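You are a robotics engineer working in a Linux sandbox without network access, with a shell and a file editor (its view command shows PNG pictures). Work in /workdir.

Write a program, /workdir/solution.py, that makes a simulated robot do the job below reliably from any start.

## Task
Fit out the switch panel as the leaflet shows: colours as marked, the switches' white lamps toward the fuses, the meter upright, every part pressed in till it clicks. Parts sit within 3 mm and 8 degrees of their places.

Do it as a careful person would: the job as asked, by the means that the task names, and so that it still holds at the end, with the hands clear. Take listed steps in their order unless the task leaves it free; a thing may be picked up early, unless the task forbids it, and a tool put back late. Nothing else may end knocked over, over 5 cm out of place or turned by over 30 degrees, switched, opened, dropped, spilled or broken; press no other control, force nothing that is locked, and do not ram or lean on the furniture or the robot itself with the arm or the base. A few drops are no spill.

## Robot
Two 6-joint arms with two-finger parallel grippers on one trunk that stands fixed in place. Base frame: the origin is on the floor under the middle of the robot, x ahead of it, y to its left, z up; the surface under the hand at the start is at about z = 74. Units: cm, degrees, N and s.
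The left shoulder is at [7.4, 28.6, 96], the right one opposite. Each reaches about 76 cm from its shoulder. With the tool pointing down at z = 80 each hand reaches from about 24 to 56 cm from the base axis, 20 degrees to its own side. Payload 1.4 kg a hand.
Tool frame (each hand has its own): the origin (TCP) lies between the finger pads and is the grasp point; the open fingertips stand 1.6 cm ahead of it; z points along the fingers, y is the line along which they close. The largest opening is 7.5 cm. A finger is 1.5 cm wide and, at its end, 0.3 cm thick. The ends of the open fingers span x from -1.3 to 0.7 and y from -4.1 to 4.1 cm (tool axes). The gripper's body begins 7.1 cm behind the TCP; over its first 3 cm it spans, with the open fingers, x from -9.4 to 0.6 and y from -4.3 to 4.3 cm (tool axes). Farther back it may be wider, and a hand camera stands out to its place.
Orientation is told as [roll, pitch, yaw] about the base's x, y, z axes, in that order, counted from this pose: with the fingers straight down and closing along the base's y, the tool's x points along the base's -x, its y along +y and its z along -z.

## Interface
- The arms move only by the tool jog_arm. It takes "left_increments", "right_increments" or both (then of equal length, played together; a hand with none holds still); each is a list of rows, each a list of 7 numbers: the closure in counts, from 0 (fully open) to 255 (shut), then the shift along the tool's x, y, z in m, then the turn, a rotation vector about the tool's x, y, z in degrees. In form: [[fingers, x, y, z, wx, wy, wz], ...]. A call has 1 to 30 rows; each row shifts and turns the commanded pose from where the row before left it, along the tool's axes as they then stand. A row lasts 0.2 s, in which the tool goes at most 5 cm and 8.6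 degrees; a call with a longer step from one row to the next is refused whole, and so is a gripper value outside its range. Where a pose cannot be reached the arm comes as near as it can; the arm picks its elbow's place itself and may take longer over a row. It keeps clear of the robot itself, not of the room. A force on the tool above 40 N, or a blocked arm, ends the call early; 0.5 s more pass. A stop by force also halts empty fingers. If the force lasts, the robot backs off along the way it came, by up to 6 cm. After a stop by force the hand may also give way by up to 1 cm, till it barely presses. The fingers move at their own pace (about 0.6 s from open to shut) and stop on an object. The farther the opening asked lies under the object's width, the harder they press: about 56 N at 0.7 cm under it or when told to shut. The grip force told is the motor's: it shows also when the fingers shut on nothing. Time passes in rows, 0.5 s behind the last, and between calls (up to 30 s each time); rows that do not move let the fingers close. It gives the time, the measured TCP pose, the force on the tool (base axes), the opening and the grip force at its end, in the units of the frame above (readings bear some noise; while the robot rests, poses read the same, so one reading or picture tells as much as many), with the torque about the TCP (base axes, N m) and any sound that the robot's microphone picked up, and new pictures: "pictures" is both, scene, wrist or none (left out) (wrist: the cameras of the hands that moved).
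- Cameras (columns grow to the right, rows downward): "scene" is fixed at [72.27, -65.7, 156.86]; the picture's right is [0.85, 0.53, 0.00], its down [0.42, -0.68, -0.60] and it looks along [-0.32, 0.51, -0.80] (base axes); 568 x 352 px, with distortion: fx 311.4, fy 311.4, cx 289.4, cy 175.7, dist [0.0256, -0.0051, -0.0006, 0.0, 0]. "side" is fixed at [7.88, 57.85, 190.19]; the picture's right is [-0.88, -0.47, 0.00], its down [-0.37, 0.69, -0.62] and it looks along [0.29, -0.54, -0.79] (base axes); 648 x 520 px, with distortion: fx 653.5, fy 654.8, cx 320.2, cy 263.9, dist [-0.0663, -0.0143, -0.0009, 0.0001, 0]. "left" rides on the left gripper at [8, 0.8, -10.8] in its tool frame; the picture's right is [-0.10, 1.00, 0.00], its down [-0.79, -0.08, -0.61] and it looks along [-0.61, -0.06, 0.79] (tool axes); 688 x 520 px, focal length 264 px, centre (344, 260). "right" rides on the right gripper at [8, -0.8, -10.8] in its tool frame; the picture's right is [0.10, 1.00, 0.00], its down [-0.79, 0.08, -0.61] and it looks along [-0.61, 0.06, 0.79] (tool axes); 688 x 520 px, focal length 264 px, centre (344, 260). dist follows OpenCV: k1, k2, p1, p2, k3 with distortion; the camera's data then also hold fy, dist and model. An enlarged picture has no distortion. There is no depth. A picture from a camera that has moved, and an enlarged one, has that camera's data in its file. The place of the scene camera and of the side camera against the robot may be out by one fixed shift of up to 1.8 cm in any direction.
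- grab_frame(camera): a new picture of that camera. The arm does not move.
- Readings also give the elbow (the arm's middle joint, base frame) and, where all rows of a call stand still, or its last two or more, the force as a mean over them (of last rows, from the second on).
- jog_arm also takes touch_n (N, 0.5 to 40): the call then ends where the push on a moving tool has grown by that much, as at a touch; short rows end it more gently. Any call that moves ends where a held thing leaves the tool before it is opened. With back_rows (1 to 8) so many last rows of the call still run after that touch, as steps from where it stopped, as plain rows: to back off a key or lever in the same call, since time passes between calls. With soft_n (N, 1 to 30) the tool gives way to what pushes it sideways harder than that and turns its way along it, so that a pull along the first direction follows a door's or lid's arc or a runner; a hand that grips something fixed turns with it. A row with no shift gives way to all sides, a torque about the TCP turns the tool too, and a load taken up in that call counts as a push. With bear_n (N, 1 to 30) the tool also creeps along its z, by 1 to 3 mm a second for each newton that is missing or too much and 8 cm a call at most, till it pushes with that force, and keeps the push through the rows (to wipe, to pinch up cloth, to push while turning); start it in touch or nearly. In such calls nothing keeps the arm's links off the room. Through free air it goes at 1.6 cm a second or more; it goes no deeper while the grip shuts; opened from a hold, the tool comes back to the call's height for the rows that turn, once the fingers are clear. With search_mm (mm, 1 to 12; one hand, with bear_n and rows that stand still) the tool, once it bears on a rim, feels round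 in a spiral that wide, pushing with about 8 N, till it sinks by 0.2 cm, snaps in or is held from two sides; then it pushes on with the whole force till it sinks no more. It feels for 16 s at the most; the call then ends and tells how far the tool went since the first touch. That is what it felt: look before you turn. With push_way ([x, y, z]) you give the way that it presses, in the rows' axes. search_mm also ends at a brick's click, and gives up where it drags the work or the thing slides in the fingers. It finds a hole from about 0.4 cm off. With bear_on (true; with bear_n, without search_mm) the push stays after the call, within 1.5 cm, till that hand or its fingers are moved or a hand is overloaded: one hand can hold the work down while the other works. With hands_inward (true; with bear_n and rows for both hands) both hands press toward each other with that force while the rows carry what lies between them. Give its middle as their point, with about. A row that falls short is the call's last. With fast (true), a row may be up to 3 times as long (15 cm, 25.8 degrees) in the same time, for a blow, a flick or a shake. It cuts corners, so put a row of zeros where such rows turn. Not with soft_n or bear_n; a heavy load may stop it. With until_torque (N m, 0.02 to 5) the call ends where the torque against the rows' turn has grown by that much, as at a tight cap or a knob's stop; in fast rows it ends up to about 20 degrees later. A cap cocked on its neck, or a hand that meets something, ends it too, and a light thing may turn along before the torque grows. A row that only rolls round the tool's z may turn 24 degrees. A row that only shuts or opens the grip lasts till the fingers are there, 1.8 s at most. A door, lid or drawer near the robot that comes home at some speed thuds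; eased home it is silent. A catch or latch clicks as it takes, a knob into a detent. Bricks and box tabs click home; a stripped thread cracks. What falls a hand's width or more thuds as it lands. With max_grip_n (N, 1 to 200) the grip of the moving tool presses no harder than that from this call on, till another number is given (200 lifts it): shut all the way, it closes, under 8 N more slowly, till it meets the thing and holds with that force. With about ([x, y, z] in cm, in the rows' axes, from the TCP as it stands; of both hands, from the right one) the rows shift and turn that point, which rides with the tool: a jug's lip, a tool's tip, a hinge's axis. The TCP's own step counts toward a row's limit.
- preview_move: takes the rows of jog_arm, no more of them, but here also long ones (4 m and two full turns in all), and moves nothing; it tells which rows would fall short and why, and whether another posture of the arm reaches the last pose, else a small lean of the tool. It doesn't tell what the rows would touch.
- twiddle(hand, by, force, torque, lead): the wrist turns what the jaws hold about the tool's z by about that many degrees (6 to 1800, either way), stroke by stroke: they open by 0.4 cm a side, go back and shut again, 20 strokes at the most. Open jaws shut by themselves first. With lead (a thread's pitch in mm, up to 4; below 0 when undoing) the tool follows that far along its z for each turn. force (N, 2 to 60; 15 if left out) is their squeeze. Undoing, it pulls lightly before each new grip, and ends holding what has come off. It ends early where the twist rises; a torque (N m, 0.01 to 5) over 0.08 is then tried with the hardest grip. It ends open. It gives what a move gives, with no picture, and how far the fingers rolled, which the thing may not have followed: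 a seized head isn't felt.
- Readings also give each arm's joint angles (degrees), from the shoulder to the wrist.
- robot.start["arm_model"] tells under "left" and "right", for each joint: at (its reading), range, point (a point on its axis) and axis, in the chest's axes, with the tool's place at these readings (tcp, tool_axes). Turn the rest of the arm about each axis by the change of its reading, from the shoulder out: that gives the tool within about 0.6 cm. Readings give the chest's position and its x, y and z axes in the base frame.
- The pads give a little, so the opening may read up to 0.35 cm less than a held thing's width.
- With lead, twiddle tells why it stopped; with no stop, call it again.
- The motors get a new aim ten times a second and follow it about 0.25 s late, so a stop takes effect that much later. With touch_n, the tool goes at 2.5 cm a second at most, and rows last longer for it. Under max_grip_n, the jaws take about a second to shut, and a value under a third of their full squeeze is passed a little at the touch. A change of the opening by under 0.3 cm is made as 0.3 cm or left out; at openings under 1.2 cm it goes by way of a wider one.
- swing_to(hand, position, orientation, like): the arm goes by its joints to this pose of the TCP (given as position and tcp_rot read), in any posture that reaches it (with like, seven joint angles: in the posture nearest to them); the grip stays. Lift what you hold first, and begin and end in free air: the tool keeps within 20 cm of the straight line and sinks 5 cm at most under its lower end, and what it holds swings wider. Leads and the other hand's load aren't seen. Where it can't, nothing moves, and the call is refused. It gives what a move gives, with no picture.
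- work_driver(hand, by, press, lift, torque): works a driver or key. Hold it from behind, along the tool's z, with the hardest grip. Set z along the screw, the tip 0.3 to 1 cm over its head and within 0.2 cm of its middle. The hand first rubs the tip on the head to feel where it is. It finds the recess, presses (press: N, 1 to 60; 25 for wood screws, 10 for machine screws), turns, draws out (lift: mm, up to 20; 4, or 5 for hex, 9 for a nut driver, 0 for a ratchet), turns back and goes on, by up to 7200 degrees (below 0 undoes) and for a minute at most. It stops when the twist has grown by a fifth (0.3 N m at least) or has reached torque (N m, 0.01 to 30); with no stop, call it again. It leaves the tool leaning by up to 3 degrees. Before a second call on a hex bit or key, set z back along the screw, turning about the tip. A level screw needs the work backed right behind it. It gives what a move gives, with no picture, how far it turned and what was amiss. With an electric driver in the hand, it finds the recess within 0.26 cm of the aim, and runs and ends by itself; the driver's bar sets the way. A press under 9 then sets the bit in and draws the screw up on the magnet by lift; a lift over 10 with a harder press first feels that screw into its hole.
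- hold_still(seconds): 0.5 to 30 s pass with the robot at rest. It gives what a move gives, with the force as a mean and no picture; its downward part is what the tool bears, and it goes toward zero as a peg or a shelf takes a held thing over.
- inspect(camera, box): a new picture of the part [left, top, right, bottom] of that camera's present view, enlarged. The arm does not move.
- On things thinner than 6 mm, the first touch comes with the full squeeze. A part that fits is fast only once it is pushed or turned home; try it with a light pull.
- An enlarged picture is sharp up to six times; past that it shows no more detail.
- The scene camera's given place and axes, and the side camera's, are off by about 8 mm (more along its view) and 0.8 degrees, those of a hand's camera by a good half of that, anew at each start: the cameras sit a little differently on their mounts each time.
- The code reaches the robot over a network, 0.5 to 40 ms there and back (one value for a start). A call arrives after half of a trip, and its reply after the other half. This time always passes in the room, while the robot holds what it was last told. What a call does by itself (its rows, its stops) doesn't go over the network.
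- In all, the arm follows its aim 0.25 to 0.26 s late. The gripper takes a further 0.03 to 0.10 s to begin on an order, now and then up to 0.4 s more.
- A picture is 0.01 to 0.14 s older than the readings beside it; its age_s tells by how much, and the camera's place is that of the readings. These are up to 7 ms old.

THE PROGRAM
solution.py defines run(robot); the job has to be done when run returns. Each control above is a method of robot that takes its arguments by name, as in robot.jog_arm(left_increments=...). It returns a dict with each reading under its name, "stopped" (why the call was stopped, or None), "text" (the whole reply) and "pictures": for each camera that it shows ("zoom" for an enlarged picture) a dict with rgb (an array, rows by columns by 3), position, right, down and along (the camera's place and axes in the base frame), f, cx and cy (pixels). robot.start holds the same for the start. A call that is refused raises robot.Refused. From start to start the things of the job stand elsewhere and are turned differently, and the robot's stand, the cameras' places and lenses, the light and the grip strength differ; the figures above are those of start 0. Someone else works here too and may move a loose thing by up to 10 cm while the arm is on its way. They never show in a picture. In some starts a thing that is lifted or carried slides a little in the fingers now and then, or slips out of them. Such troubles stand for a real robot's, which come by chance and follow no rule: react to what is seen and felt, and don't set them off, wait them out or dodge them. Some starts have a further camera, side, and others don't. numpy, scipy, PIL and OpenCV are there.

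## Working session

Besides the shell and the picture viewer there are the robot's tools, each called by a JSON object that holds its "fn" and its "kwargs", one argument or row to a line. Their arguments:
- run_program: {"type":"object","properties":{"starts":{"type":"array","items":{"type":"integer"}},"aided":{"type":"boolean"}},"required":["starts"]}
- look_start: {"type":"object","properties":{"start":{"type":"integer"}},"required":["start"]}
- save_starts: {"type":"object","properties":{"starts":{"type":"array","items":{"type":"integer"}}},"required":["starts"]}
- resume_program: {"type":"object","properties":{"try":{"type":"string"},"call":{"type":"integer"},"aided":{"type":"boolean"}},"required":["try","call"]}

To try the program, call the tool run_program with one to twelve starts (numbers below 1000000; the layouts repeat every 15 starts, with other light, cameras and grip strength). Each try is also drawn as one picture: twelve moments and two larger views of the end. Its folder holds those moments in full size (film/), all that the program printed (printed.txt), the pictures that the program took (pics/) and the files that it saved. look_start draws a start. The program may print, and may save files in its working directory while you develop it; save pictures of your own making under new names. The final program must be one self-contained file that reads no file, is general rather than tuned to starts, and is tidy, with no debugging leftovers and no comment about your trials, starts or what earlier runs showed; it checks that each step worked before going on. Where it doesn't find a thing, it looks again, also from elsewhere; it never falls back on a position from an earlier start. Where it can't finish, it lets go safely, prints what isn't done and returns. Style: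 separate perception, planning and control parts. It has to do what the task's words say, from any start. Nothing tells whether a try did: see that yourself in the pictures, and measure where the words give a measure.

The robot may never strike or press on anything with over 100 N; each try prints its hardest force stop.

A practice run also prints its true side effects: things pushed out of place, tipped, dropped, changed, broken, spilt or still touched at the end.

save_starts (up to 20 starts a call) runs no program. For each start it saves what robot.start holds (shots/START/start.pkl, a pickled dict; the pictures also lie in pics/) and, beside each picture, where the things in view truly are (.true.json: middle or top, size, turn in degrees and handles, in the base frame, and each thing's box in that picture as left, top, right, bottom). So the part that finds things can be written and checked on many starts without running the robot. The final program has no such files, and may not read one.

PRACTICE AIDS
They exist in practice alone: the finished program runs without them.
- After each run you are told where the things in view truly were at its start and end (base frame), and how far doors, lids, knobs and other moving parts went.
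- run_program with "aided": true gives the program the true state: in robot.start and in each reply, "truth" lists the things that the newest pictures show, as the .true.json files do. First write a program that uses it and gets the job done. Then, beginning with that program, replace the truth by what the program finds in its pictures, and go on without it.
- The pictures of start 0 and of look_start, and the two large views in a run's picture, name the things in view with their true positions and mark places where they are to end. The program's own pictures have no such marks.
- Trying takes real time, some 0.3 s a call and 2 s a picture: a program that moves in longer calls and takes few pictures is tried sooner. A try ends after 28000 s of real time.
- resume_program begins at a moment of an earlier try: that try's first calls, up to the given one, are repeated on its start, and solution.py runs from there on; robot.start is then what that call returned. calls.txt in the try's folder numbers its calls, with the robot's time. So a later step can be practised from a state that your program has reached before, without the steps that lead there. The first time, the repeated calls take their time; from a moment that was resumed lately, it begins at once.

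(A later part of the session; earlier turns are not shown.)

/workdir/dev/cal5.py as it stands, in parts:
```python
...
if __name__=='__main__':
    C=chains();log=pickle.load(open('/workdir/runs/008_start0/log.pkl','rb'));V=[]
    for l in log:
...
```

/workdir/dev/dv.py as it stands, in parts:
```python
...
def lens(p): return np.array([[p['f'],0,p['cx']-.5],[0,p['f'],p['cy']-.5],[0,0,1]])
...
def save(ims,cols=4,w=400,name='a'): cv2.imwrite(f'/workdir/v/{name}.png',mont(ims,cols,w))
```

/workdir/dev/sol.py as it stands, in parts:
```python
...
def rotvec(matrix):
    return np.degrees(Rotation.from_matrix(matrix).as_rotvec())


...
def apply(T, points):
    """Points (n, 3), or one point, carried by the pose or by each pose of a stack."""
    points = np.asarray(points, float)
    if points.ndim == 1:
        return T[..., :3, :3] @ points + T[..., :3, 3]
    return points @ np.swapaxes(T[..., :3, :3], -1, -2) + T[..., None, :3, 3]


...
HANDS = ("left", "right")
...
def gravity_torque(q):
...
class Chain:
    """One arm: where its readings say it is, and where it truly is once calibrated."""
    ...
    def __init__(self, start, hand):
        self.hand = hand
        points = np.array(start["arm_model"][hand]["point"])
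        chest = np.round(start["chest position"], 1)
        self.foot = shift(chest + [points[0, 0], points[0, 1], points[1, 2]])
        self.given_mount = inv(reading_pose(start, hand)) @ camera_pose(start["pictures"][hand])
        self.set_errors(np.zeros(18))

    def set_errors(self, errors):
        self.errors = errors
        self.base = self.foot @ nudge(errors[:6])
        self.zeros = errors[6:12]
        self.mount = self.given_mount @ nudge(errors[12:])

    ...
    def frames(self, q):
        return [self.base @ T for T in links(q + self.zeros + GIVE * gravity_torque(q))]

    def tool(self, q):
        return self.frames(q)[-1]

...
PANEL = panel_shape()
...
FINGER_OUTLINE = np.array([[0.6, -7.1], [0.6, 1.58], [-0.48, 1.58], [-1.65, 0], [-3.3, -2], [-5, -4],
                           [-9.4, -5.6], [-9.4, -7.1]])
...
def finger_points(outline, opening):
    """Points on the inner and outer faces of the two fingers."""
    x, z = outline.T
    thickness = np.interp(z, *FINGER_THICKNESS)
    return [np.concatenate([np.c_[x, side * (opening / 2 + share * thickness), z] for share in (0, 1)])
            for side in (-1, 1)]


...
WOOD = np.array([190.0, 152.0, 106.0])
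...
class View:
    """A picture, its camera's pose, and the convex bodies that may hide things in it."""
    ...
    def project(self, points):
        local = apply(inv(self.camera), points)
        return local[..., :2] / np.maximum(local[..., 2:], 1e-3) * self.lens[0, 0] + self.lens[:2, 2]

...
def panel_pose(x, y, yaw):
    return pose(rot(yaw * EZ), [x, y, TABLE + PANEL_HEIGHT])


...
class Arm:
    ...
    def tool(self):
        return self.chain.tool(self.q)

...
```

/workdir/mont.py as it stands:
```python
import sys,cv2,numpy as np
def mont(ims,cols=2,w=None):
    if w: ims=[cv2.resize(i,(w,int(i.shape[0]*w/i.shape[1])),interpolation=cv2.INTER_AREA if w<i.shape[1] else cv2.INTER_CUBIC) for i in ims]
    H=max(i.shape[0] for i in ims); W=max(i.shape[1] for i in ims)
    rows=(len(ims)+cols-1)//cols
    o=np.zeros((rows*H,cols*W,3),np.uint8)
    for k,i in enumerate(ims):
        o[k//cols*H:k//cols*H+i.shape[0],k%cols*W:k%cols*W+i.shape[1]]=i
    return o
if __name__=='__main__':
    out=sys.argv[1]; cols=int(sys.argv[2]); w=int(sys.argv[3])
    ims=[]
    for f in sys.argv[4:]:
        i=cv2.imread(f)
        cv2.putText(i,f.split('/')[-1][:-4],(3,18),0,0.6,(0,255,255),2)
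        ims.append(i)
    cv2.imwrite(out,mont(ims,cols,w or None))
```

{"fn": "run_program", "kwargs": {
  "starts": [0,4,9]
}}

```text
start 0: the program ran to its end; ended at 187 s after 63 calls; force stops 1, the hardest at 40 N; side effects: none; picture: runs/012_start0/film.png
truly, at the start (base frame, cm): yellow panel switch middle [40.3, 19.5, 75.2], turned -166.0 degrees; orange panel fuse middle [60.8, -14.7, 74.2], turned 112.0 degrees; blue panel switch middle [34.3, -2.0, 75.2], turned 66.0 degrees; red panel fuse middle [66.6, -45.4, 74.2], turned 127.0 degrees; green panel switch middle [49.9, 25.4, 75.2], turned 95.0 degrees; blue panel fuse middle [47.5, -31.6, 74.2], turned 180.0 degrees; red panel switch middle [63.3, 0.7, 75.2], turned -47.0 degrees; yellow panel fuse middle [29.2, -27.2, 74.2], turned -131.0 degrees; volt meter middle [36.2, -38.8, 75.4], turned 109.0 degrees; round power outlet middle [46.8, -46.1, 75.5], turned -113.0 degrees; master key middle [53.5, -32.0, 74.9], turned -1.0 degrees; fuse cover middle [65.6, 18.2, 75.2], turned -97.0 degrees; switch panel middle [48.5, -10.0, 76.4], turned -90.0 degrees; fuse block middle [57.5, -36.2, 74.8], turned -90.0 degrees
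truly, at the end (base frame, cm): yellow panel switch middle [40.3, 19.5, 75.2], turned -166.0 degrees; orange panel fuse middle [60.8, -14.7, 74.2], turned 112.0 degrees; blue panel switch middle [34.3, -2.0, 75.2], turned 66.0 degrees; red panel fuse middle [66.6, -45.4, 74.2], turned 127.0 degrees; green panel switch middle [49.9, 25.4, 75.2], turned 95.0 degrees; blue panel fuse middle [47.5, -31.6, 74.2], turned 180.0 degrees; red panel switch middle [63.3, 0.7, 75.2], turned -47.0 degrees; yellow panel fuse middle [29.2, -27.2, 74.2], turned -131.0 degrees; volt meter middle [36.2, -38.8, 75.4], turned 109.0 degrees; round power outlet middle [46.8, -46.1, 75.5], turned -113.0 degrees; master key middle [53.5, -32.0, 74.9], turned -1.0 degrees; fuse cover middle [65.6, 18.2, 75.2], turned -97.0 degrees
549805
panel [(array([48.63, -9.5 , 78.2 ]), -88, np.float64(0.96)), (array([48.74, -9.29, 78.04]), 91, np.float64(0.24)), (array([48.99, -9.17, 78.05]), -80, np.float64(0.21))]
right 0 [28. 48. 53. 78.  8. 55.] [ 0.12  0.63 -1.41  1.27 -1.25  0.32] 1 [0.94 0.99 0.4 ] [-0.69 -0.78  1.53] 0.98 660
right 1 [ 16. -23. 148.  13. -19. -96.] [ 0.51 -0.44 -0.31  0.53 -0.26  1.63] 1 [-0.58 -0.77 -0.2 ] [-0.    0.18 -0.17] 0.97 623
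right 2 [-14.   5. 149.  -5. -53.  78.] [ 0.75 -0.37  0.78 -0.73 -0.01  1.52] 3 [-0.23 -0.3  -0.27] [-0.76 -0.36 -0.62] 0.94 678
right 3 [  60.   37.   83.   66.   47. -106.] [ 0.34  0.4  -1.65  1.76 -1.27  0.32] 3 [0.1  0.03 0.08] [0.1  0.03 0.06] 0.96 672
right 4 [ -6.  48.  73.  74. -37. 107.] [ 0.37 -0.16  1.26 -0.67 -0.86  0.46] 1 [-0.02 -0.03  0.05] [ 0.12  0.07 -0.06] 0.91 593
right 5 [48. 28. 75. 70. 35. 73.] [ 0.03  0.53 -1.69  1.13 -1.19  0.34] 1 [0.03 0.11 0.  ] [ 0.12 -0.07  0.03] 0.97 682
right 6 [  5.  26.  81.  65. -25. -86.] [-0.01  0.23  0.21  0.17 -0.72  0.29] 1 [0.09 0.04 0.05] [ 0.11 -0.2   0.01] 0.95 679
right 7 [ 64.  26. 107.  45.  53. -93.] [ 0.35  0.12 -1.52  2.07 -1.2   1.02] 1 [-0.01  0.13  0.02] [ 0.08 -0.04  0.09] 0.97 629
right 8 [-16.  -2. 151.  -3. -45.  78.] [ 0.51 -0.28  0.44 -0.05 -0.06  1.46] 3 [-0.02  0.02 -0.03] [ 0.06  0.11 -0.01] 0.95 669
right 9 [ 55.  -6. 148.   0.  40. -63.] [ 0.85 -0.15 -1.48  2.3  -0.28  1.88] 3 [ 0.01 -0.16 -0.06] [-0.2   0.05 -0.18] 0.95 682
right [-0.06 -0.66 -0.   -0.15 -0.32 -0.25 -0.    0.17 -0.26  0.95 -0.93  1.07  0.4  -0.04  0.25 -0.3  -0.18  0.51] [ 47.96 -10.03  77.8 ] -89.82680590583158
left [-0.4   0.54 -0.28] [ 0.01  0.01 -0.03]
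left [ 0.11 -0.1   0.13] [ 0.16  0.02 -0.07]
left [-0.05  0.07 -0.04] [ 0.16  0.05 -0.08]
left [ 0.04  0.07 -0.1 ] [-0.15 -0.4  -0.02]
left [-0.12  0.07 -0.2 ] [ 0.4  -0.07  0.03]
left [ 0.75 -0.51  1.12] [-0.94 -1.18 -0.08]
left [ 0.16 -0.13  0.01] [-0.29 -0.04  0.13]
left [ 0.12 -0.04  0.15] [-0.03 -0.22  0.06]
left [-0.11  0.3  -0.23] [0.11 0.14 0.2 ]
left [-0.04  0.07 -0.06] [ 0.06 -0.02 -0.07]
right [0.   0.06 0.02] [ 0.01 -0.07  0.03]
right [-0.12 -0.01 -0.13] [-0.07  0.22  0.02]
right [ 0.02 -0.04 -0.  ] [-0.05 -0.04 -0.04]
right [ 0.03 -0.02  0.05] [ 0.02 -0.01 -0.  ]
right [-0.01 -0.04  0.03] [-0.    0.07 -0.06]
right [0.03 0.08 0.  ] [ 0.1  -0.06  0.03]
right [0.07 0.03 0.05] [ 0.07 -0.17  0.02]
right [-0.01  0.12  0.01] [ 0.09 -0.02  0.09]
right [-0.02  0.02 -0.02] [0.04 0.08 0.  ]
right [ 0.01 -0.14 -0.05] [-0.16  0.05 -0.16]

start 4: the program ran to its end; ended at 187 s after 64 calls; force stops 0; side effects: none; picture: runs/012_start4/film.png
truly, at the start (base frame, cm): yellow panel switch middle [33.3, 17.5, 75.2], turned -158.0 degrees; orange panel fuse middle [53.8, -33.8, 74.2], turned 161.0 degrees; blue panel switch middle [70.3, 35.8, 75.2], turned -164.0 degrees; red panel fuse middle [51.0, -24.6, 74.2], turned -85.0 degrees; green panel switch middle [56.4, 26.0, 75.2], turned -107.0 degrees; blue panel fuse middle [75.3, -29.1, 74.2], turned -145.0 degrees; red panel switch middle [43.7, 29.0, 75.2], turned 136.0 degrees; yellow panel fuse middle [70.2, -20.4, 74.2], turned 34.0 degrees; volt meter middle [65.4, -1.8, 75.4], turned -129.0 degrees; round power outlet middle [41.1, -2.7, 75.5], turned 147.0 degrees; master key middle [61.8, -39.7, 74.9], turned -40.0 degrees; fuse cover middle [70.0, 15.8, 75.2], turned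 96.0 degrees; switch panel middle [53.5, 5.0, 76.4], turned -90.0 degrees
truly, at the end (base frame, cm): yellow panel switch middle [33.3, 17.5, 75.2], turned -158.0 degrees; orange panel fuse middle [53.8, -33.8, 74.2], turned 161.0 degrees; blue panel switch middle [70.3, 35.8, 75.2], turned -164.0 degrees; red panel fuse middle [51.0, -24.6, 74.2], turned -85.0 degrees; green panel switch middle [56.4, 26.0, 75.2], turned -107.0 degrees; blue panel fuse middle [75.3, -29.1, 74.2], turned -145.0 degrees; red panel switch middle [43.7, 29.0, 75.2], turned 136.0 degrees; yellow panel fuse middle [70.2, -20.4, 74.2], turned 34.0 degrees; volt meter middle [65.4, -1.8, 75.4], turned -129.0 degrees; round power outlet middle [41.1, -2.7, 75.5], turned 147.0 degrees; master key middle [61.8, -39.7, 74.9], turned -40.0 degrees; fuse cover middle [70.0, 15.8, 75.2], turned 96.0 degrees
nel [(array([54.46,  5.88, 77.6 ]), -71, np.float64(0.16)), (array([52.48,  4.93, 77.78]), -91, np.float64(0.92)), (array([53.63,  6.57, 77.34]), -62, np.float64(0.12))]
right 0 [33. 54. 57. 33. -1. 18.] [ 0.1  -0.06 -0.03 -0.2   0.12  0.11] 2 [-3.06  0.18 -0.02] [-1.33  1.05 -1.08] 0.92 563
right 1 [ 60.  74.  27.  75.  43. -96.] [0.01 0.38 0.18 0.03 0.07 0.17] 3 [0.31 0.25 0.41] [ 0.87 -0.49  0.34] 0.98 638
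right 2 [ 17.  20. 135. -28. -32. 109.] [ 0.04  0.09 -0.41  0.31 -0.04  0.18] 3 [ 0.23 -0.51  0.04] [ 0.08 -0.19 -0.13] 0.93 661
right 3 [  19.   27.   87.   40.  -33. -103.] [ 0.14  0.18 -0.37  0.    0.1  -0.01] 1 [ 0.12 -0.07 -0.03] [-0.09 -0.27  0.04] 0.89 656
right 4 [ 59.  26. 120. -11.  44. -84.] [ 0.25 -0.1  -0.17 -0.2   0.03  0.12] 1 [-0.03 -0.03 -0.03] [-0.27  0.06 -0.2 ] 0.96 681
right 5 [ 52.  48.  47.  71.  35. 111.] [ 0.11 -0.08 -0.29  0.19 -0.07  0.01] 1 [ 0.14 -0.03  0.04] [ 0.11 -0.18 -0.1 ] 0.96 607
right 6 [  5.  47.  80.  37. -58.  59.] [-0.06 -0.49  0.32  0.24  0.16 -0.05] 2 [ 0.13 -0.09  0.1 ] [ 0.01 -0.24 -0.08] 0.95 651
right 7 [ 65.  74.  27.  80.  59. -28.] [ 0.14  0.09  0.54 -0.   -0.04  0.24] 2 [-0.09  0.06 -0.02] [-0.05  0.09  0.09] 0.93 682
right 8 [ 20.  38.  64.  56. -32. -85.] [ 0.12 -0.34 -0.01  0.18  0.06  0.09] 1 [-0.04  0.11  0.01] [ 0.01 -0.08  0.12] 0.9 644
right 9 [ 17.  14. 137. -22. -22. 107.] [ 0.13 -0.09 -0.06  0.31 -0.16  0.02] 1 [-0.06  0.01 -0.12] [-0.01  0.22  0.03] 0.96 619
right [-0.14 -0.69 -0.36  0.77 -0.39 -0.12 -0.09  0.16 -0.07 -0.64 -1.25 -0.28 -0.44  0.15  0.23 -0.37 -0.27  0.71] [54.52  4.68 77.8 ] -90.06809486795527
left [ 0.31 -0.16  0.18] [ 0.03 -0.14  0.03]
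left [-0.01  0.14 -0.15] [0.11 0.25 0.09]
left [-0.01 -0.17  0.09] [-0.22 -0.1  -0.17]
left [0.07 0.04 0.01] [ 0.07 -0.15  0.04]
left [-0.16 -0.1  -0.19] [ 0.09  0.26 -0.14]
left [-0.05 -0.01 -0.02] [-0.11  0.01  0.  ]
left [0.01 0.03 0.01] [-0.08 -0.03  0.04]
left [-0.01  0.11  0.02] [0.01 0.05 0.15]
left [-0.01  0.06  0.04] [-0.11 -0.12  0.06]
left [-0.08 -0.02 -0.09] [ 0.25  0.05 -0.02]
right [-0.07  0.04 -0.01] [-0.04  0.05 -0.  ]
right [0.08 0.01 0.07] [ 0.16 -0.08 -0.04]
right [-0.08 -0.03 -0.1 ] [-0.02  0.22 -0.  ]
right [-0.02  0.05  0.02] [ 0.03 -0.04  0.09]
right [-0.01 -0.06 -0.04] [-0.15  0.05 -0.09]
right [ 0.11 -0.05  0.03] [ 0.07 -0.12 -0.11]
right [ 0.12 -0.08  0.09] [ 0.01 -0.19 -0.09]
right [-0.06  0.04 -0.01] [-0.03  0.06  0.06]
right [-0.03  0.09  0.02] [ 0.01 -0.09  0.11]
right [-0.06  0.01 -0.1 ] [-0.01  0.18  0.03]

start 9: the program ran to its end; ended at 174 s after 58 calls; force stops 0; side effects: none; picture: runs/012_start9/film.png
truly, at the start (base frame, cm): yellow panel switch middle [41.5, 6.9, 75.2], turned -94.0 degrees; orange panel fuse middle [67.0, -14.8, 74.2], turned -77.0 degrees; blue panel switch middle [57.7, 19.4, 75.2], turned -82.0 degrees; red panel fuse middle [62.0, -30.5, 74.2], turned -58.0 degrees; green panel switch middle [39.3, 17.0, 75.2], turned 68.0 degrees; blue panel fuse middle [65.4, -19.0, 74.2], turned -104.0 degrees; red panel switch middle [74.5, 5.9, 75.2], turned 106.0 degrees; yellow panel fuse middle [37.4, -25.2, 74.2], turned 17.0 degrees; volt meter middle [35.8, -44.3, 75.4], turned -71.0 degrees; round power outlet middle [39.8, -37.1, 75.5], turned 72.0 degrees; master key middle [52.1, -47.2, 75.1], turned 37.0 degrees; fuse cover middle [58.7, 5.7, 75.2], turned -21.0 degrees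; switch panel middle [48.5, -15.0, 76.4], turned -90.0 degrees; fuse block middle [55.9, -45.4, 74.8], turned -82.0 degrees
truly, at the end (base frame, cm): yellow panel switch middle [41.5, 6.9, 75.2], turned -94.0 degrees; orange panel fuse middle [67.0, -14.8, 74.2], turned -77.0 degrees; blue panel switch middle [57.7, 19.4, 75.2], turned -82.0 degrees; red panel fuse middle [62.0, -30.5, 74.2], turned -58.0 degrees; green panel switch middle [39.3, 17.0, 75.2], turned 68.0 degrees; blue panel fuse middle [65.4, -19.0, 74.2], turned -104.0 degrees; red panel switch middle [74.5, 5.9, 75.2], turned 106.0 degrees; yellow panel fuse middle [37.4, -25.2, 74.2], turned 17.0 degrees; volt meter middle [35.8, -44.3, 75.4], turned -71.0 degrees; round power outlet middle [39.8, -37.1, 75.5], turned 72.0 degrees; master key middle [52.1, -47.2, 75.1], turned 37.0 degrees; fuse cover middle [58.7, 5.7, 75.2], turned -21.0 degrees
9 0.03862619400024414
panel [(array([ 48.2 , -15.41,  77.82]), -95, np.float64(0.96)), (array([ 48.26, -15.34,  77.68]), 85, np.float64(0.24)), (array([ 48.53, -15.23,  77.71]), -89, np.float64(0.26))]
right 0 [22. 46. 56. 76.  8. 48.] [ 0.06  0.23 -0.3   0.1  -0.05 -0.08] 1 [-1.25 -0.12  0.02] [ 0.94  0.41 -4.66] 0.98 664
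right 1 [   6.  -17.  148.    6.  -16. -103.] [ 0.29  0.07 -0.55  0.09  0.35  0.16] 1 [-0.36  0.54 -0.19] [1.34 1.86 0.79] 0.95 679
right 2 [ 55.  43.  77.  73.  50. -86.] [-0.    0.01  0.14 -0.14 -0.07 -0.04] 1 [-0.    0.61 -0.18] [ 0.77 -0.92  0.77] 0.95 646
right 3 [-28.  40.  96.  67. -54. 110.] [ 0.04  0.25 -0.13 -0.08 -0.01 -0.04] 2 [0.07 0.07 0.16] [ 0.17 -0.04 -0.06] 0.95 676
right 4 [  3. -19. 162. -13. -20.  98.] [-0.    0.04 -0.24  0.17 -0.11  0.01] 1 [-0.14  0.12 -0.14] [0.05 0.24 0.21] 0.94 670
right 5 [-10.  41.  67.  79. -36. -24.] [ 0.19  0.48 -0.05 -0.22  0.12  0.15] 1 [0.03 0.   0.02] [-0.09 -0.13 -0.05] 0.98 676
right 6 [ 57.  21. 113.  41.  52. -20.] [ 0.08  0.33 -0.47  0.3   0.04  0.24] 1 [0.02 0.11 0.02] [ 0.02 -0.07  0.01] 0.92 672
right 7 [  46.   49.   71.   72.   41. -109.] [ 0.08  0.31 -0.5   0.45 -0.12  0.16] 1 [0.02 0.02 0.03] [ 0.08 -0.07 -0.  ] 0.93 603
right 8 [-22.  12. 138.  10. -57.  64.] [ 0.05  0.03 -0.24  0.14 -0.13  0.01] 3 [-0.01 -0.03 -0.01] [0.01 0.   0.01] 0.93 663
right 9 [44. 34. 70. 72. 37. 51.] [ 0.03  0.32 -0.26  0.25  0.01  0.28] 1 [ 0.05 -0.01  0.02] [ 0.13 -0.12 -0.1 ] 0.97 682
right [ 0.02 -0.82 -0.31  0.3   0.26 -0.06 -0.08  0.42 -0.06 -0.7   0.68 -4.5   0.19  0.35 -0.46  0.23 -0.18  0.15] [ 49.15 -15.55  77.8 ] -90.45354203347837
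left [-0.04  0.07  0.03] [ 0.03 -0.11 -0.04]
left [-0.11 -0.07 -0.08] [ 0.08  0.05 -0.09]
left [0.04 0.   0.04] [-0.09 -0.14  0.01]
left [-0.04 -0.01  0.02] [ 0.08 -0.05 -0.07]
left [-0.    0.14 -0.22] [0.24 0.06 0.13]
left [ 0.22 -0.2   0.15] [-0.25 -0.13 -0.04]
left [0.04 0.06 0.07] [-0.25  0.01  0.1 ]
left [0.04 0.04 0.01] [-0.01 -0.08  0.04]
left [-0.05  0.03 -0.07] [0.09 0.07 0.05]
left [0.04 0.01 0.04] [ 0.03 -0.07 -0.  ]
right [ 0.1  -0.04  0.02] [ 0.04 -0.14 -0.07]
right [-0.09 -0.06 -0.12] [-0.1   0.26 -0.02]
right [0.01 0.04 0.04] [ 0.05 -0.02  0.03]
right [0.   0.02 0.02] [ 0.03  0.05 -0.01]
right [-0.12  0.09 -0.12] [0.05 0.21 0.15]
right [0.   0.02 0.01] [-0.02 -0.04 -0.01]
right [0.01 0.07 0.01] [-0.02 -0.03  0.03]
right [0.01 0.01 0.03] [ 0.04 -0.03  0.  ]
right [-0.01 -0.02 -0.01] [0.01 0.01 0.01]
right [ 0.05 -0.    0.02] [ 0.11 -0.1  -0.09]
```

```bash
cd /workdir && head -32 runs/012_start0/printed.txt | cut -c1-260; head -30 runs/012_start0/calls.txt | cut -c1-200; cat dev/p6.py
```

```text
panel [(array([ 48.39, -12.82,  79.76]), -90, np.float64(0.86)), (array([ 47.98, -13.05,  80.27]), 90, np.float64(0.24)), (array([ 48.39, -12.82,  79.76]), -90, np.float64(0.86))]
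365 152 111 0.031781673431396484
panel [(array([ 47.86, -12.13,  79.01]), -90, np.float64(0.9)), (array([ 48.95, -11.68,  78.46]), 90, np.float64(0.13)), (array([ 47.86, -12.13,  79.03]), -90, np.float64(0.89))]
left 0 [-55.  58.  41.  65. -15.  99.] [ 0.09 -0.07 -0.62  0.28 -0.05 -0.2 ] 1 [-0.53  0.69  1.22] [-4.03 -1.07  0.09] 0.95 599
left 1 [-34.  14. 131. -15.  20. -98.] [-0.13  0.1  -0.27 -0.24 -0.25 -0.18] 2 [-0.03  0.62 -0.28] [-0.07  0.27  0.2 ] 0.94 656
left 2 [-59.  40.  58.  59. -28. -68.] [ 0.05  0.13 -0.25  0.2  -0.02 -0.  ] 1 [-0.11 -0.39 -0.01] [-0.31  0.44 -0.2 ] 0.95 682
left 3 [ -18.   44.   76.   42.   51. -110.] [ 0.16  0.24 -0.3   0.36 -0.22  0.17] 1 [ 0.17  0.13 -0.18] [ 0.15 -0.34  0.01] 0.9 640
left 4 [-55.   9. 143. -26.  -8. 108.] [ 0.22 -0.08 -0.39  0.2   0.34  0.27] 2 [-0.04  0.1  -0.13] [0.26 0.1  0.04] 1.0 673
left 5 [-33.  66.  22.  81.  36. 106.] [ 0.02  1.13  2.08 -7.69 -0.14 -0.06] 1 [ 1.48 -0.85  1.43] [-0.85 -1.07 -0.02] 0.93 647
STOP time: 60.1
left_position: [50.83, -6.89, 87.79]
left_tcp_rot: [25.1, -29.1, -149.7]
left_ft_force: [7.9, -4.5, 0.3]
left_ft_torque: [0.09, -0.02, -0.02]
left_opening: 7.5
left_finger_force: 0.2
left_j
left 6 [-70.  76.  22.  81. -42. 106.] [36.9  -8.07  3.38 -8.87 77.39 -0.14] 2 [ 0.41 -0.18  0.01] [-0.37 -0.04  0.2 ] 0.92 656
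left 7 [-17.  34. 106.   8.  53. -78.] [-0.01  0.36 -0.44  0.08  0.14 -0.02] 2 [ 0.09 -0.07  0.19] [ 0.   -0.18  0.1 ] 0.97 645
left 8 [-71.  38.  87.  31. -48.  43.] [ 0.13 -0.2   0.19 -0.11  0.    0.04] 3 [-0.22  0.4  -0.31] [0.03 0.27 0.23] 0.98 682
left 9 [-57.  45.  53.  64. -19. -68.] [-0.06  0.44 -0.34 -0.18  0.01  0.17] 1 [-0.05  0.1  -0.07] [ 0.04 -0.06 -0.09] 0.96 656
left [ 0.25 -1.46 -0.02  0.   -0.    0.04 -0.    1.77 -1.02  3.73 -0.13  0.44 -0.12 -0.    0.22 -0.37 -0.54  0.63] [ 47.68 -10.49  77.8 ] -90.01787099581921
910 296 219 0.037796735763549805
panel [(array([48.63, -9.5 , 78.2 ]), -88, np.float64(0.96)), (array([48.74, -9.29, 78.04]), 91, np.float64(0.24)), (array([48.99, -9.17, 78.05]), -80, np.float64(0.21))]
right 0 [28. 48. 53. 78.  8. 55.] [ 0.12  0.63 -1.41  1.27 -1.25  0.32] 1 [0.94 0.99 0.4 ] [-0.69 -0.78  1.53] 0.98 660
right 1 [ 16. -23. 148.  13. -19. -96.] [ 0.51 -0.44 -0.31  0.53 -0.26  1.63] 1 [-0.58 -0.77 -0.2 ] [-0.    0.18 -0.17] 0.97 623
right 2 [-14.   5. 149.  -5. -53.  78.] [ 0.75 -0.37  0.78 -0.73 -0.01  1.52] 3 [-0.23 -0.3  -0.27] [-0.76 -0.36 -0.62] 0.94 678
right 3 [  60.   37.   83.   66.   47. -106.] [ 0.34  0.4  -1.65  1.76 -1.27  0.32] 3 [0.1  0.03 0.08] [0.1  0.03 0.06] 0.96 672
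right 4 [ -6.  48.  73.  74. -37. 107.] [ 0.37 -0.16  1.26 -0.67 -0.86  0.46] 1 [-0.02 -0.03  0.05] [ 0.12  0.07 -0.06] 0.91 593
right 5 [48. 28. 75. 70. 35. 73.] [ 0.03  0.53 -1.69  1.13 -1.19  0.34] 1 [0.03 0.11 0.  ] [ 0.12 -0.07  0.03] 0.97 682
right 6 [  5.  26.  81.  65. -25. -86.] [-0.01  0.23  0.21  0.17 -0.72  0.29] 1 [0.09 0.04 0.05] [ 0.11 -0.2   0.01] 0.95 679
right 7 [ 64.  26. 107.  45.  53. -93.] [ 0.35  0.12 -1.52  2.07 -1.2   1.02] 1 [-0.01  0.13  0.02] [ 0.08 -0.04  0.09] 0.97 629
1 0.8 s swing_to
2 3.9 s jog_arm
3 4.6 s swing_to
4 6.5 s jog_arm
5 13.1 s jog_arm
6 14.2 s jog_arm
7 14.2 s grab_frame
8 19.9 s jog_arm
9 19.9 s grab_frame
10 21.2 s inspect
11 28.1 s jog_arm
12 31.2 s jog_arm
13 31.2 s inspect
14 36.5 s jog_arm
15 36.5 s inspect
16 42.6 s jog_arm
17 42.6 s inspect
18 49.4 s jog_arm
19 53.5 s jog_arm
20 53.5 s inspect
21 58.6 s jog_arm
22 58.6 s inspect
23 60.1 s jog_arm
24 60.9 s swing_to
25 60.9 s inspect
26 67.7 s jog_arm
27 69.8 s jog_arm
28 69.8 s inspect
29 76.6 s jog_arm
30 79.3 s jog_arm
from p3 import *
def data(D,h):
    Q=[]
    for hh,qc,s,Cr,Ct,err in D:
        if hh!=h: continue
        Ct=Ct.copy();Ct[:3,3]=(Ct[:3,3]-[48.5,-10,78])*1.0033+[48.5,-10+.1,77.8]
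        q=canon(h,s[h+'_joint angles']);Q.append((q,Cr,Ct,inv(fk(h,q))@Cr,grav(h,q)))
    return Q
def fit(h,Q,use):
    def f(x):
        o=[];x=x.reshape(-1,6)
        for q,Cr,Ct,rel,tau in Q:
            dq=x[0]+np.array([0,.03,.03,.45,.45,.45])*tau
            B=np.eye(4);F=None
            for u,y in zip(use,x[2:]):
                if u=='grav': dq=dq+y*tau
                if u=='gain': dq=dq+y*(q-[0,30,90,45,0,0])/57
                if u=='sin': dq=dq+y*np.sin(np.radians(q))
                if u=='cos': dq=dq+y*np.cos(np.radians(q))
                if u=='base': B=pose(np.eye(3),[6,30*SIDE[h],92])@pose(rot(y[:3]),y[3:])@pose(np.eye(3),[-6,-30*SIDE[h],-92])
            F=fk(h,q+dq,True);T=F[-1]
            for u,y in zip(use,x[2:]):
                if u[0]=='L': k=int(u[1]);T=F[k]@pose(rot(y[:3]),y[3:])@inv(F[k])@T
            M=B@T@rel@pose(rot(x[1,:3]),x[1,3:])
            e=inv(M)@Ct;o+=[*(rotvec(e[:3,:3])*.3),*e[:3,3]]
        return np.r_[o,x.ravel()*.02]
    n=6*(2+len(use));r=least_squares(f,np.zeros(n),loss='cauchy',f_scale=.1);e=r.fun[:-n].reshape(-1,6)
    print(h,use,'cost %.3f'%r.cost,'med',np.median(np.abs(e[:,:3]))/.3,np.median(np.abs(e[:,3:])),r.x.reshape(-1,6).round(2).tolist())
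    return e
if __name__=='__main__':
    for h in('left','right'):
        Q=data(D,h)
        for use in ([],['base'],['grav'],['gain'],['sin','cos'],['L1'],['L2'],['L3'],['L4']): fit(h,Q,use)
```

```bash
cd /workdir && ls runs/012_start0/film runs/012_start0/pics | head -40; python3 - <<'E'
import sys;sys.path.insert(0,'dev')
from dv import *
st=pickle.load(open('shots/0/start.pkl','rb'));c=Chain(st,'left')
for q in([-33,66,22,81,36,106.],[-70,76,22,81,-42,106.]):
    F=c.frames(np.array(q));print([f[:3,3] for f in F],apply(F[-1],[8.7,0,-11.8]),F[-1][:3,:3],gravity_torque(np.array(q)))
E
```

```text
runs/012_start0/film:
00_0s.png
01_13s.png
02_28s.png
03_43s.png
04_59s.png
05_77s.png
06_86s.png
07_106s.png
08_124s.png
09_147s.png
10_172s.png
11_187s.png

runs/012_start0/pics:
000_left.json
000_left.png
000_right.json
000_right.png
000_scene.json
000_scene.png
000_side.json
000_side.png
009_left.json
009_left.png
012_left.json
012_left.png
013_zoom.json
013_zoom.png
017_zoom.json
017_zoom.png
020_zoom.json
020_zoom.png
023_zoom.json
023_zoom.png
027_zoom.json
027_zoom.png
030_zoom.json
030_zoom.png
033_zoom.json
[array([ 6., 30., 96.]), array([ 7.68, 28.91, 96.  ]), array([ 27.97,  15.73, 106.57]), array([ 48.38,   2.48, 113.18]), array([ 49.48,   1.76, 105.9 ]), array([ 49.48,   1.76, 105.9 ]), array([49.42, -5.72, 90.41])] [58.16  4.92 95.43] [[ 0.74  0.65 -0.2 ]
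 [ 0.45 -0.69 -0.57]
 [-0.51  0.33 -0.8 ]] [ 0.   13.31  5.45  0.46 -0.35 -0.02]
[array([ 6., 30., 96.]), array([ 6.68, 28.12, 96.  ]), array([ 15.46,   4.01, 102.2 ]), array([ 24.05, -19.6 , 104.48]), array([ 24.07, -19.64,  97.08]), array([ 24.07, -19.64,  97.08]), array([ 37.88, -15.97,  87.51])] [ 37.14 -18.7  101.89] [[ 0.77  0.14  0.63]
 [-0.01 -0.97  0.22]
 [ 0.64 -0.18 -0.75]] [ 0.   13.72  5.36  0.16  0.51  0.01]
```

View /workdir/runs/012_start0/film.png

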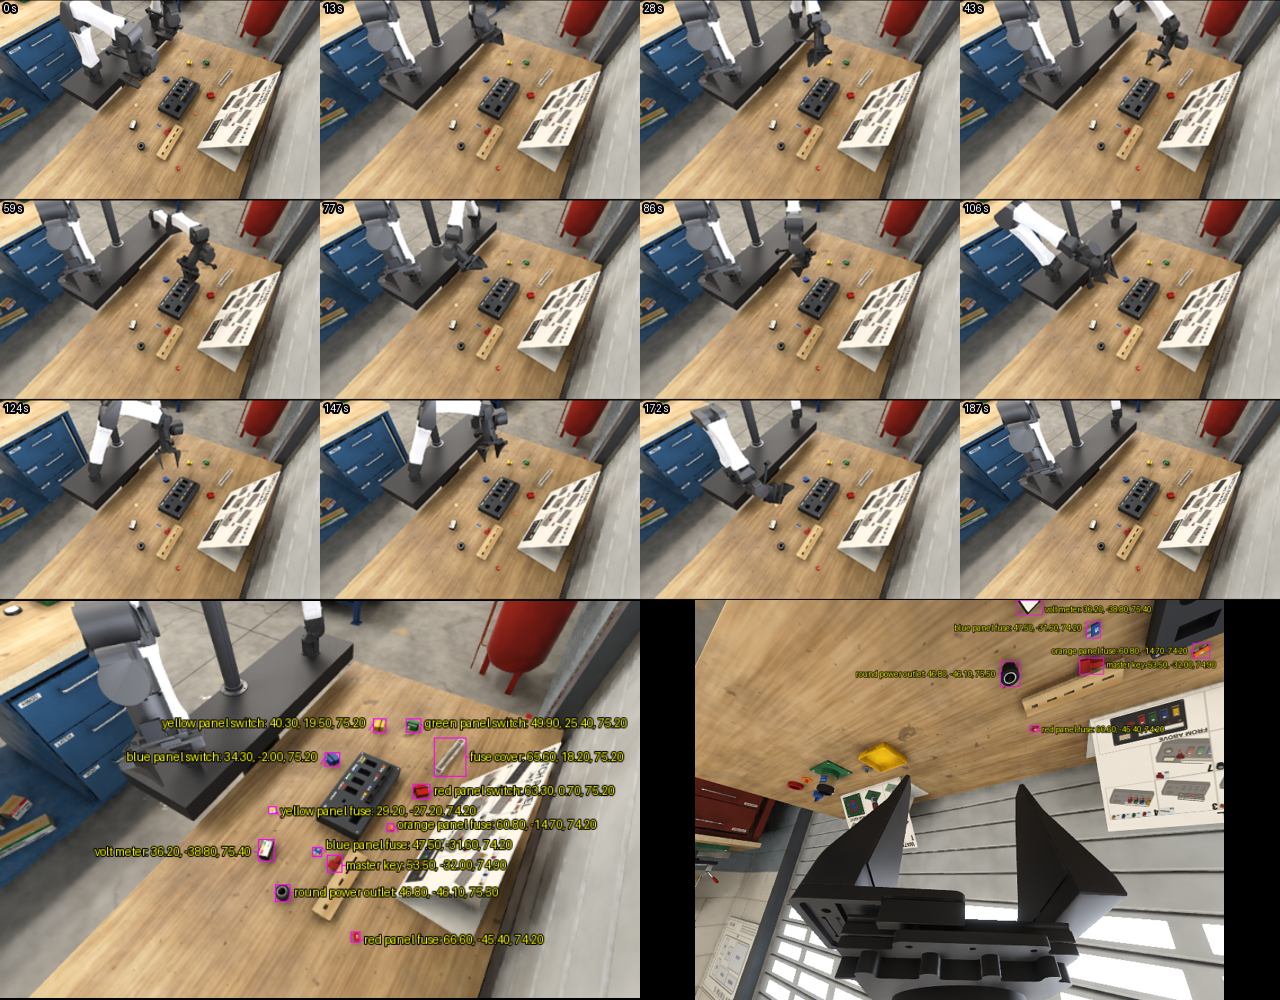

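```bash
cd /workdir && cat > dev/cal6.py <<'E'
from dv import *
import glob
D=[]
for d in sorted(glob.glob('/workdir/runs/01[2-9]_start*/sight.pkl')):
    s=int(d.split('start')[1].split('/')[0]);st=pickle.load(open(f'/workdir/shots/{s}/start.pkl','rb'));S=pickle.load(open(d,'rb'))
    for h in HANDS:
        x=[a for a in S if a[0]==h and a[1][2]>25]
        if len(x)>5: D.append((s,h,Chain(st,h),np.array([a[1] for a in x]),np.array([a[2] for a in x]),np.array([a[3] for a in x])))
def feats(q,use):
    t=gravity_torque(q);o=[]
    for u in use:
        k,js=u.split(':')
        for grp in js.split(','):
            m=np.zeros(6);m[[int(j) for j in grp]]=1
            o.append(m*{'g':t*[1,.1,.1,1,1,1],'b':np.tanh(t/[1,.5,.5,.05,.05,.03]),'k':(q-[0,30,90,45,0,0])/57,'s':np.sin(np.radians(q)),'c':np.cos(np.radians(q))}[k]*.3)
    return np.array(o).reshape(-1,*q.shape)
def fit(d,use):
    s,h,c,q,M,W=d;F=feats(q,use);c.set_errors(np.zeros(18));P0=c.tool(q[0])@c.mount@M[0]
    def f(x,raw=False):
        c.set_errors(x[3:21]);P=panel_pose(*x[:3]);seen=c.tool(q+np.tensordot(x[21:],F,1))@c.mount@M
        m=np.c_[rotvec(seen[:,:3,:3]@P[:3,:3].T),apply(seen,PANEL.centre)-apply(P,PANEL.centre)]
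        if raw: return m
        return np.r_[(W@m[...,None]).ravel(),x[3:21]/c.SPREAD,x[21:]]
    r=least_squares(f,np.r_[P0[:2,3],-90,np.zeros(18+len(F))],method='lm')
    return 2*r.cost,r.x,f(r.x,True)
for use in([],['g:12'],['g:345'],['g:3,4'],['b:345'],['b:3,4,5'],['b:3,4,5','g:1,2,3,4'],['k:0,1,2,3,4,5'],['b:345','g:12,345']):
    R=[fit(d,use) for d in D];print(use,np.array([r[0] for r in R]).round(0),'rms',np.concatenate([r[2] for r in R]).std(0));
    if use: print('    ',np.mean([r[1][21:] for r in R],0)*.3,np.std([r[1][21:] for r in R],0)*.3)
    else: print(np.array([r[1][3:21] for r in R]))
E
python3 dev/cal6.py
```

```text
[] [218.  13.  72.  19.  17.  22.] rms [0.11 0.14 0.08 0.1  0.09 0.08]
[[ 0.26 -1.51  0.47  0.   -0.   -0.06  0.12  1.62 -0.83  3.63 -0.1   0.46 -0.11  0.03  0.21 -0.3  -0.49  0.52]
 [-0.06 -0.66 -0.01 -0.   -0.   -0.25 -0.    0.17 -0.27  0.95 -0.93  1.07  0.4  -0.04  0.25 -0.3  -0.18  0.51]
 [-0.33 -0.92 -0.17  0.    0.   -0.01 -0.04  0.31 -0.22 -4.18 -0.77 -3.59  0.28  0.1  -0.6   0.41 -0.27  0.37]
 [-0.14 -0.69  0.01 -0.   -0.   -0.12  0.    0.16 -0.06 -0.64 -1.25 -0.28 -0.44  0.15  0.23 -0.37 -0.27  0.71]
 [ 0.1  -0.92 -0.02  0.    0.   -0.09 -0.    0.52 -0.38 -2.59  0.92  0.54  0.03 -0.07  0.06 -0.08 -0.27  0.85]
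 [ 0.02 -0.82 -0.   -0.    0.   -0.06 -0.    0.42 -0.06 -0.7   0.68 -4.5   0.19  0.35 -0.46  0.23 -0.18  0.15]]
['g:12'] [218.  12.  64.  17.  15.  20.] rms [0.1  0.11 0.08 0.09 0.09 0.06]
     [0.21] [0.13]
['g:345'] [216.  13.  71.  18.  15.  21.] rms [0.09 0.12 0.08 0.09 0.09 0.07]
     [-0.12] [0.05]
['g:3,4'] [216.  13.  71.  16.  14.  20.] rms [0.09 0.11 0.07 0.09 0.09 0.07]
     [-0.15  0.04] [0.07 0.04]
['b:345'] [215.  13.  71.  16.  17.  21.] rms [0.11 0.14 0.07 0.09 0.09 0.08]
     [0.02] [0.07]
['b:3,4,5'] [211.  12.  71.  16.  16.  21.] rms [0.11 0.14 0.06 0.09 0.09 0.08]
     [ 0.03  0.06 -0.01] [0.04 0.04 0.08]
['b:3,4,5', 'g:1,2,3,4'] [207.  10.  62.  13.  12.  17.] rms [0.08 0.09 0.06 0.08 0.08 0.05]
     [ 0.07  0.07 -0.02  0.16 -0.03 -0.17 -0.08] [0.06 0.04 0.09 0.13 0.06 0.07 0.08]
['k:0,1,2,3,4,5'] [191.  11.  60.  14.  12.  18.] rms [0.09 0.09 0.07 0.08 0.08 0.05]
     [-0.02  0.12  0.07  0.18  0.01  0.01] [0.05 0.11 0.27 0.24 0.09 0.05]
['b:345', 'g:12,345'] [213.  11.  63.  14.  13.  19.] rms [0.08 0.1  0.07 0.08 0.09 0.06]
     [ 0.03  0.16 -0.12] [0.07 0.14 0.05]
```

```bash
cd /workdir && cat > dev/f1.py <<'E'
from cal6 import *
log=pickle.load(open('/workdir/runs/008_start0/log.pkl','rb'));ims=[]
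for l in log:
    if l['name']=='inspect' and l['tag'][0]=='ownzoom' and l['tag'][2] in(0,128,255) and len(ims)<8:
        h=l['tag'][1];d=[d for d in D if d[0]==0 and d[1]==h][0];fit(d,[]);c=d[2];p=l['reply']['pictures']['zoom'];im=p['rgb'][:,:,::-1].copy();op=l['state'][h+'_opening']
        for M,col in((c.given_mount,(0,0,255)),(c.mount,(0,255,0))):
            v=View(p['rgb'],lens(p),M,WOOD)
            for pts in finger_points(FINGER_OUTLINE[1:5],op)+finger_points(np.array([[.6,1.58],[.6,0],[.6,-1.5],[.6,-3.5]]),op):
                u=v.project(pts)
                for k in(u[:4],u[4:]): cv2.polylines(im,[np.round(k*8).astype(np.int32)],False,col,1,cv2.LINE_AA,3)
        cv2.putText(im,f'{h} {op}',(3,20),0,.7,(0,255,255),2);ims.append(im)
save([ims[i] for i in(0,1,2,4,5,6)],3,540)
E
sed -i 's/^for use in(\[\],/if __name__=="__main__":\n for use in([],/' dev/cal6.py; python3 dev/f1.py
```

```text
(no output)
```

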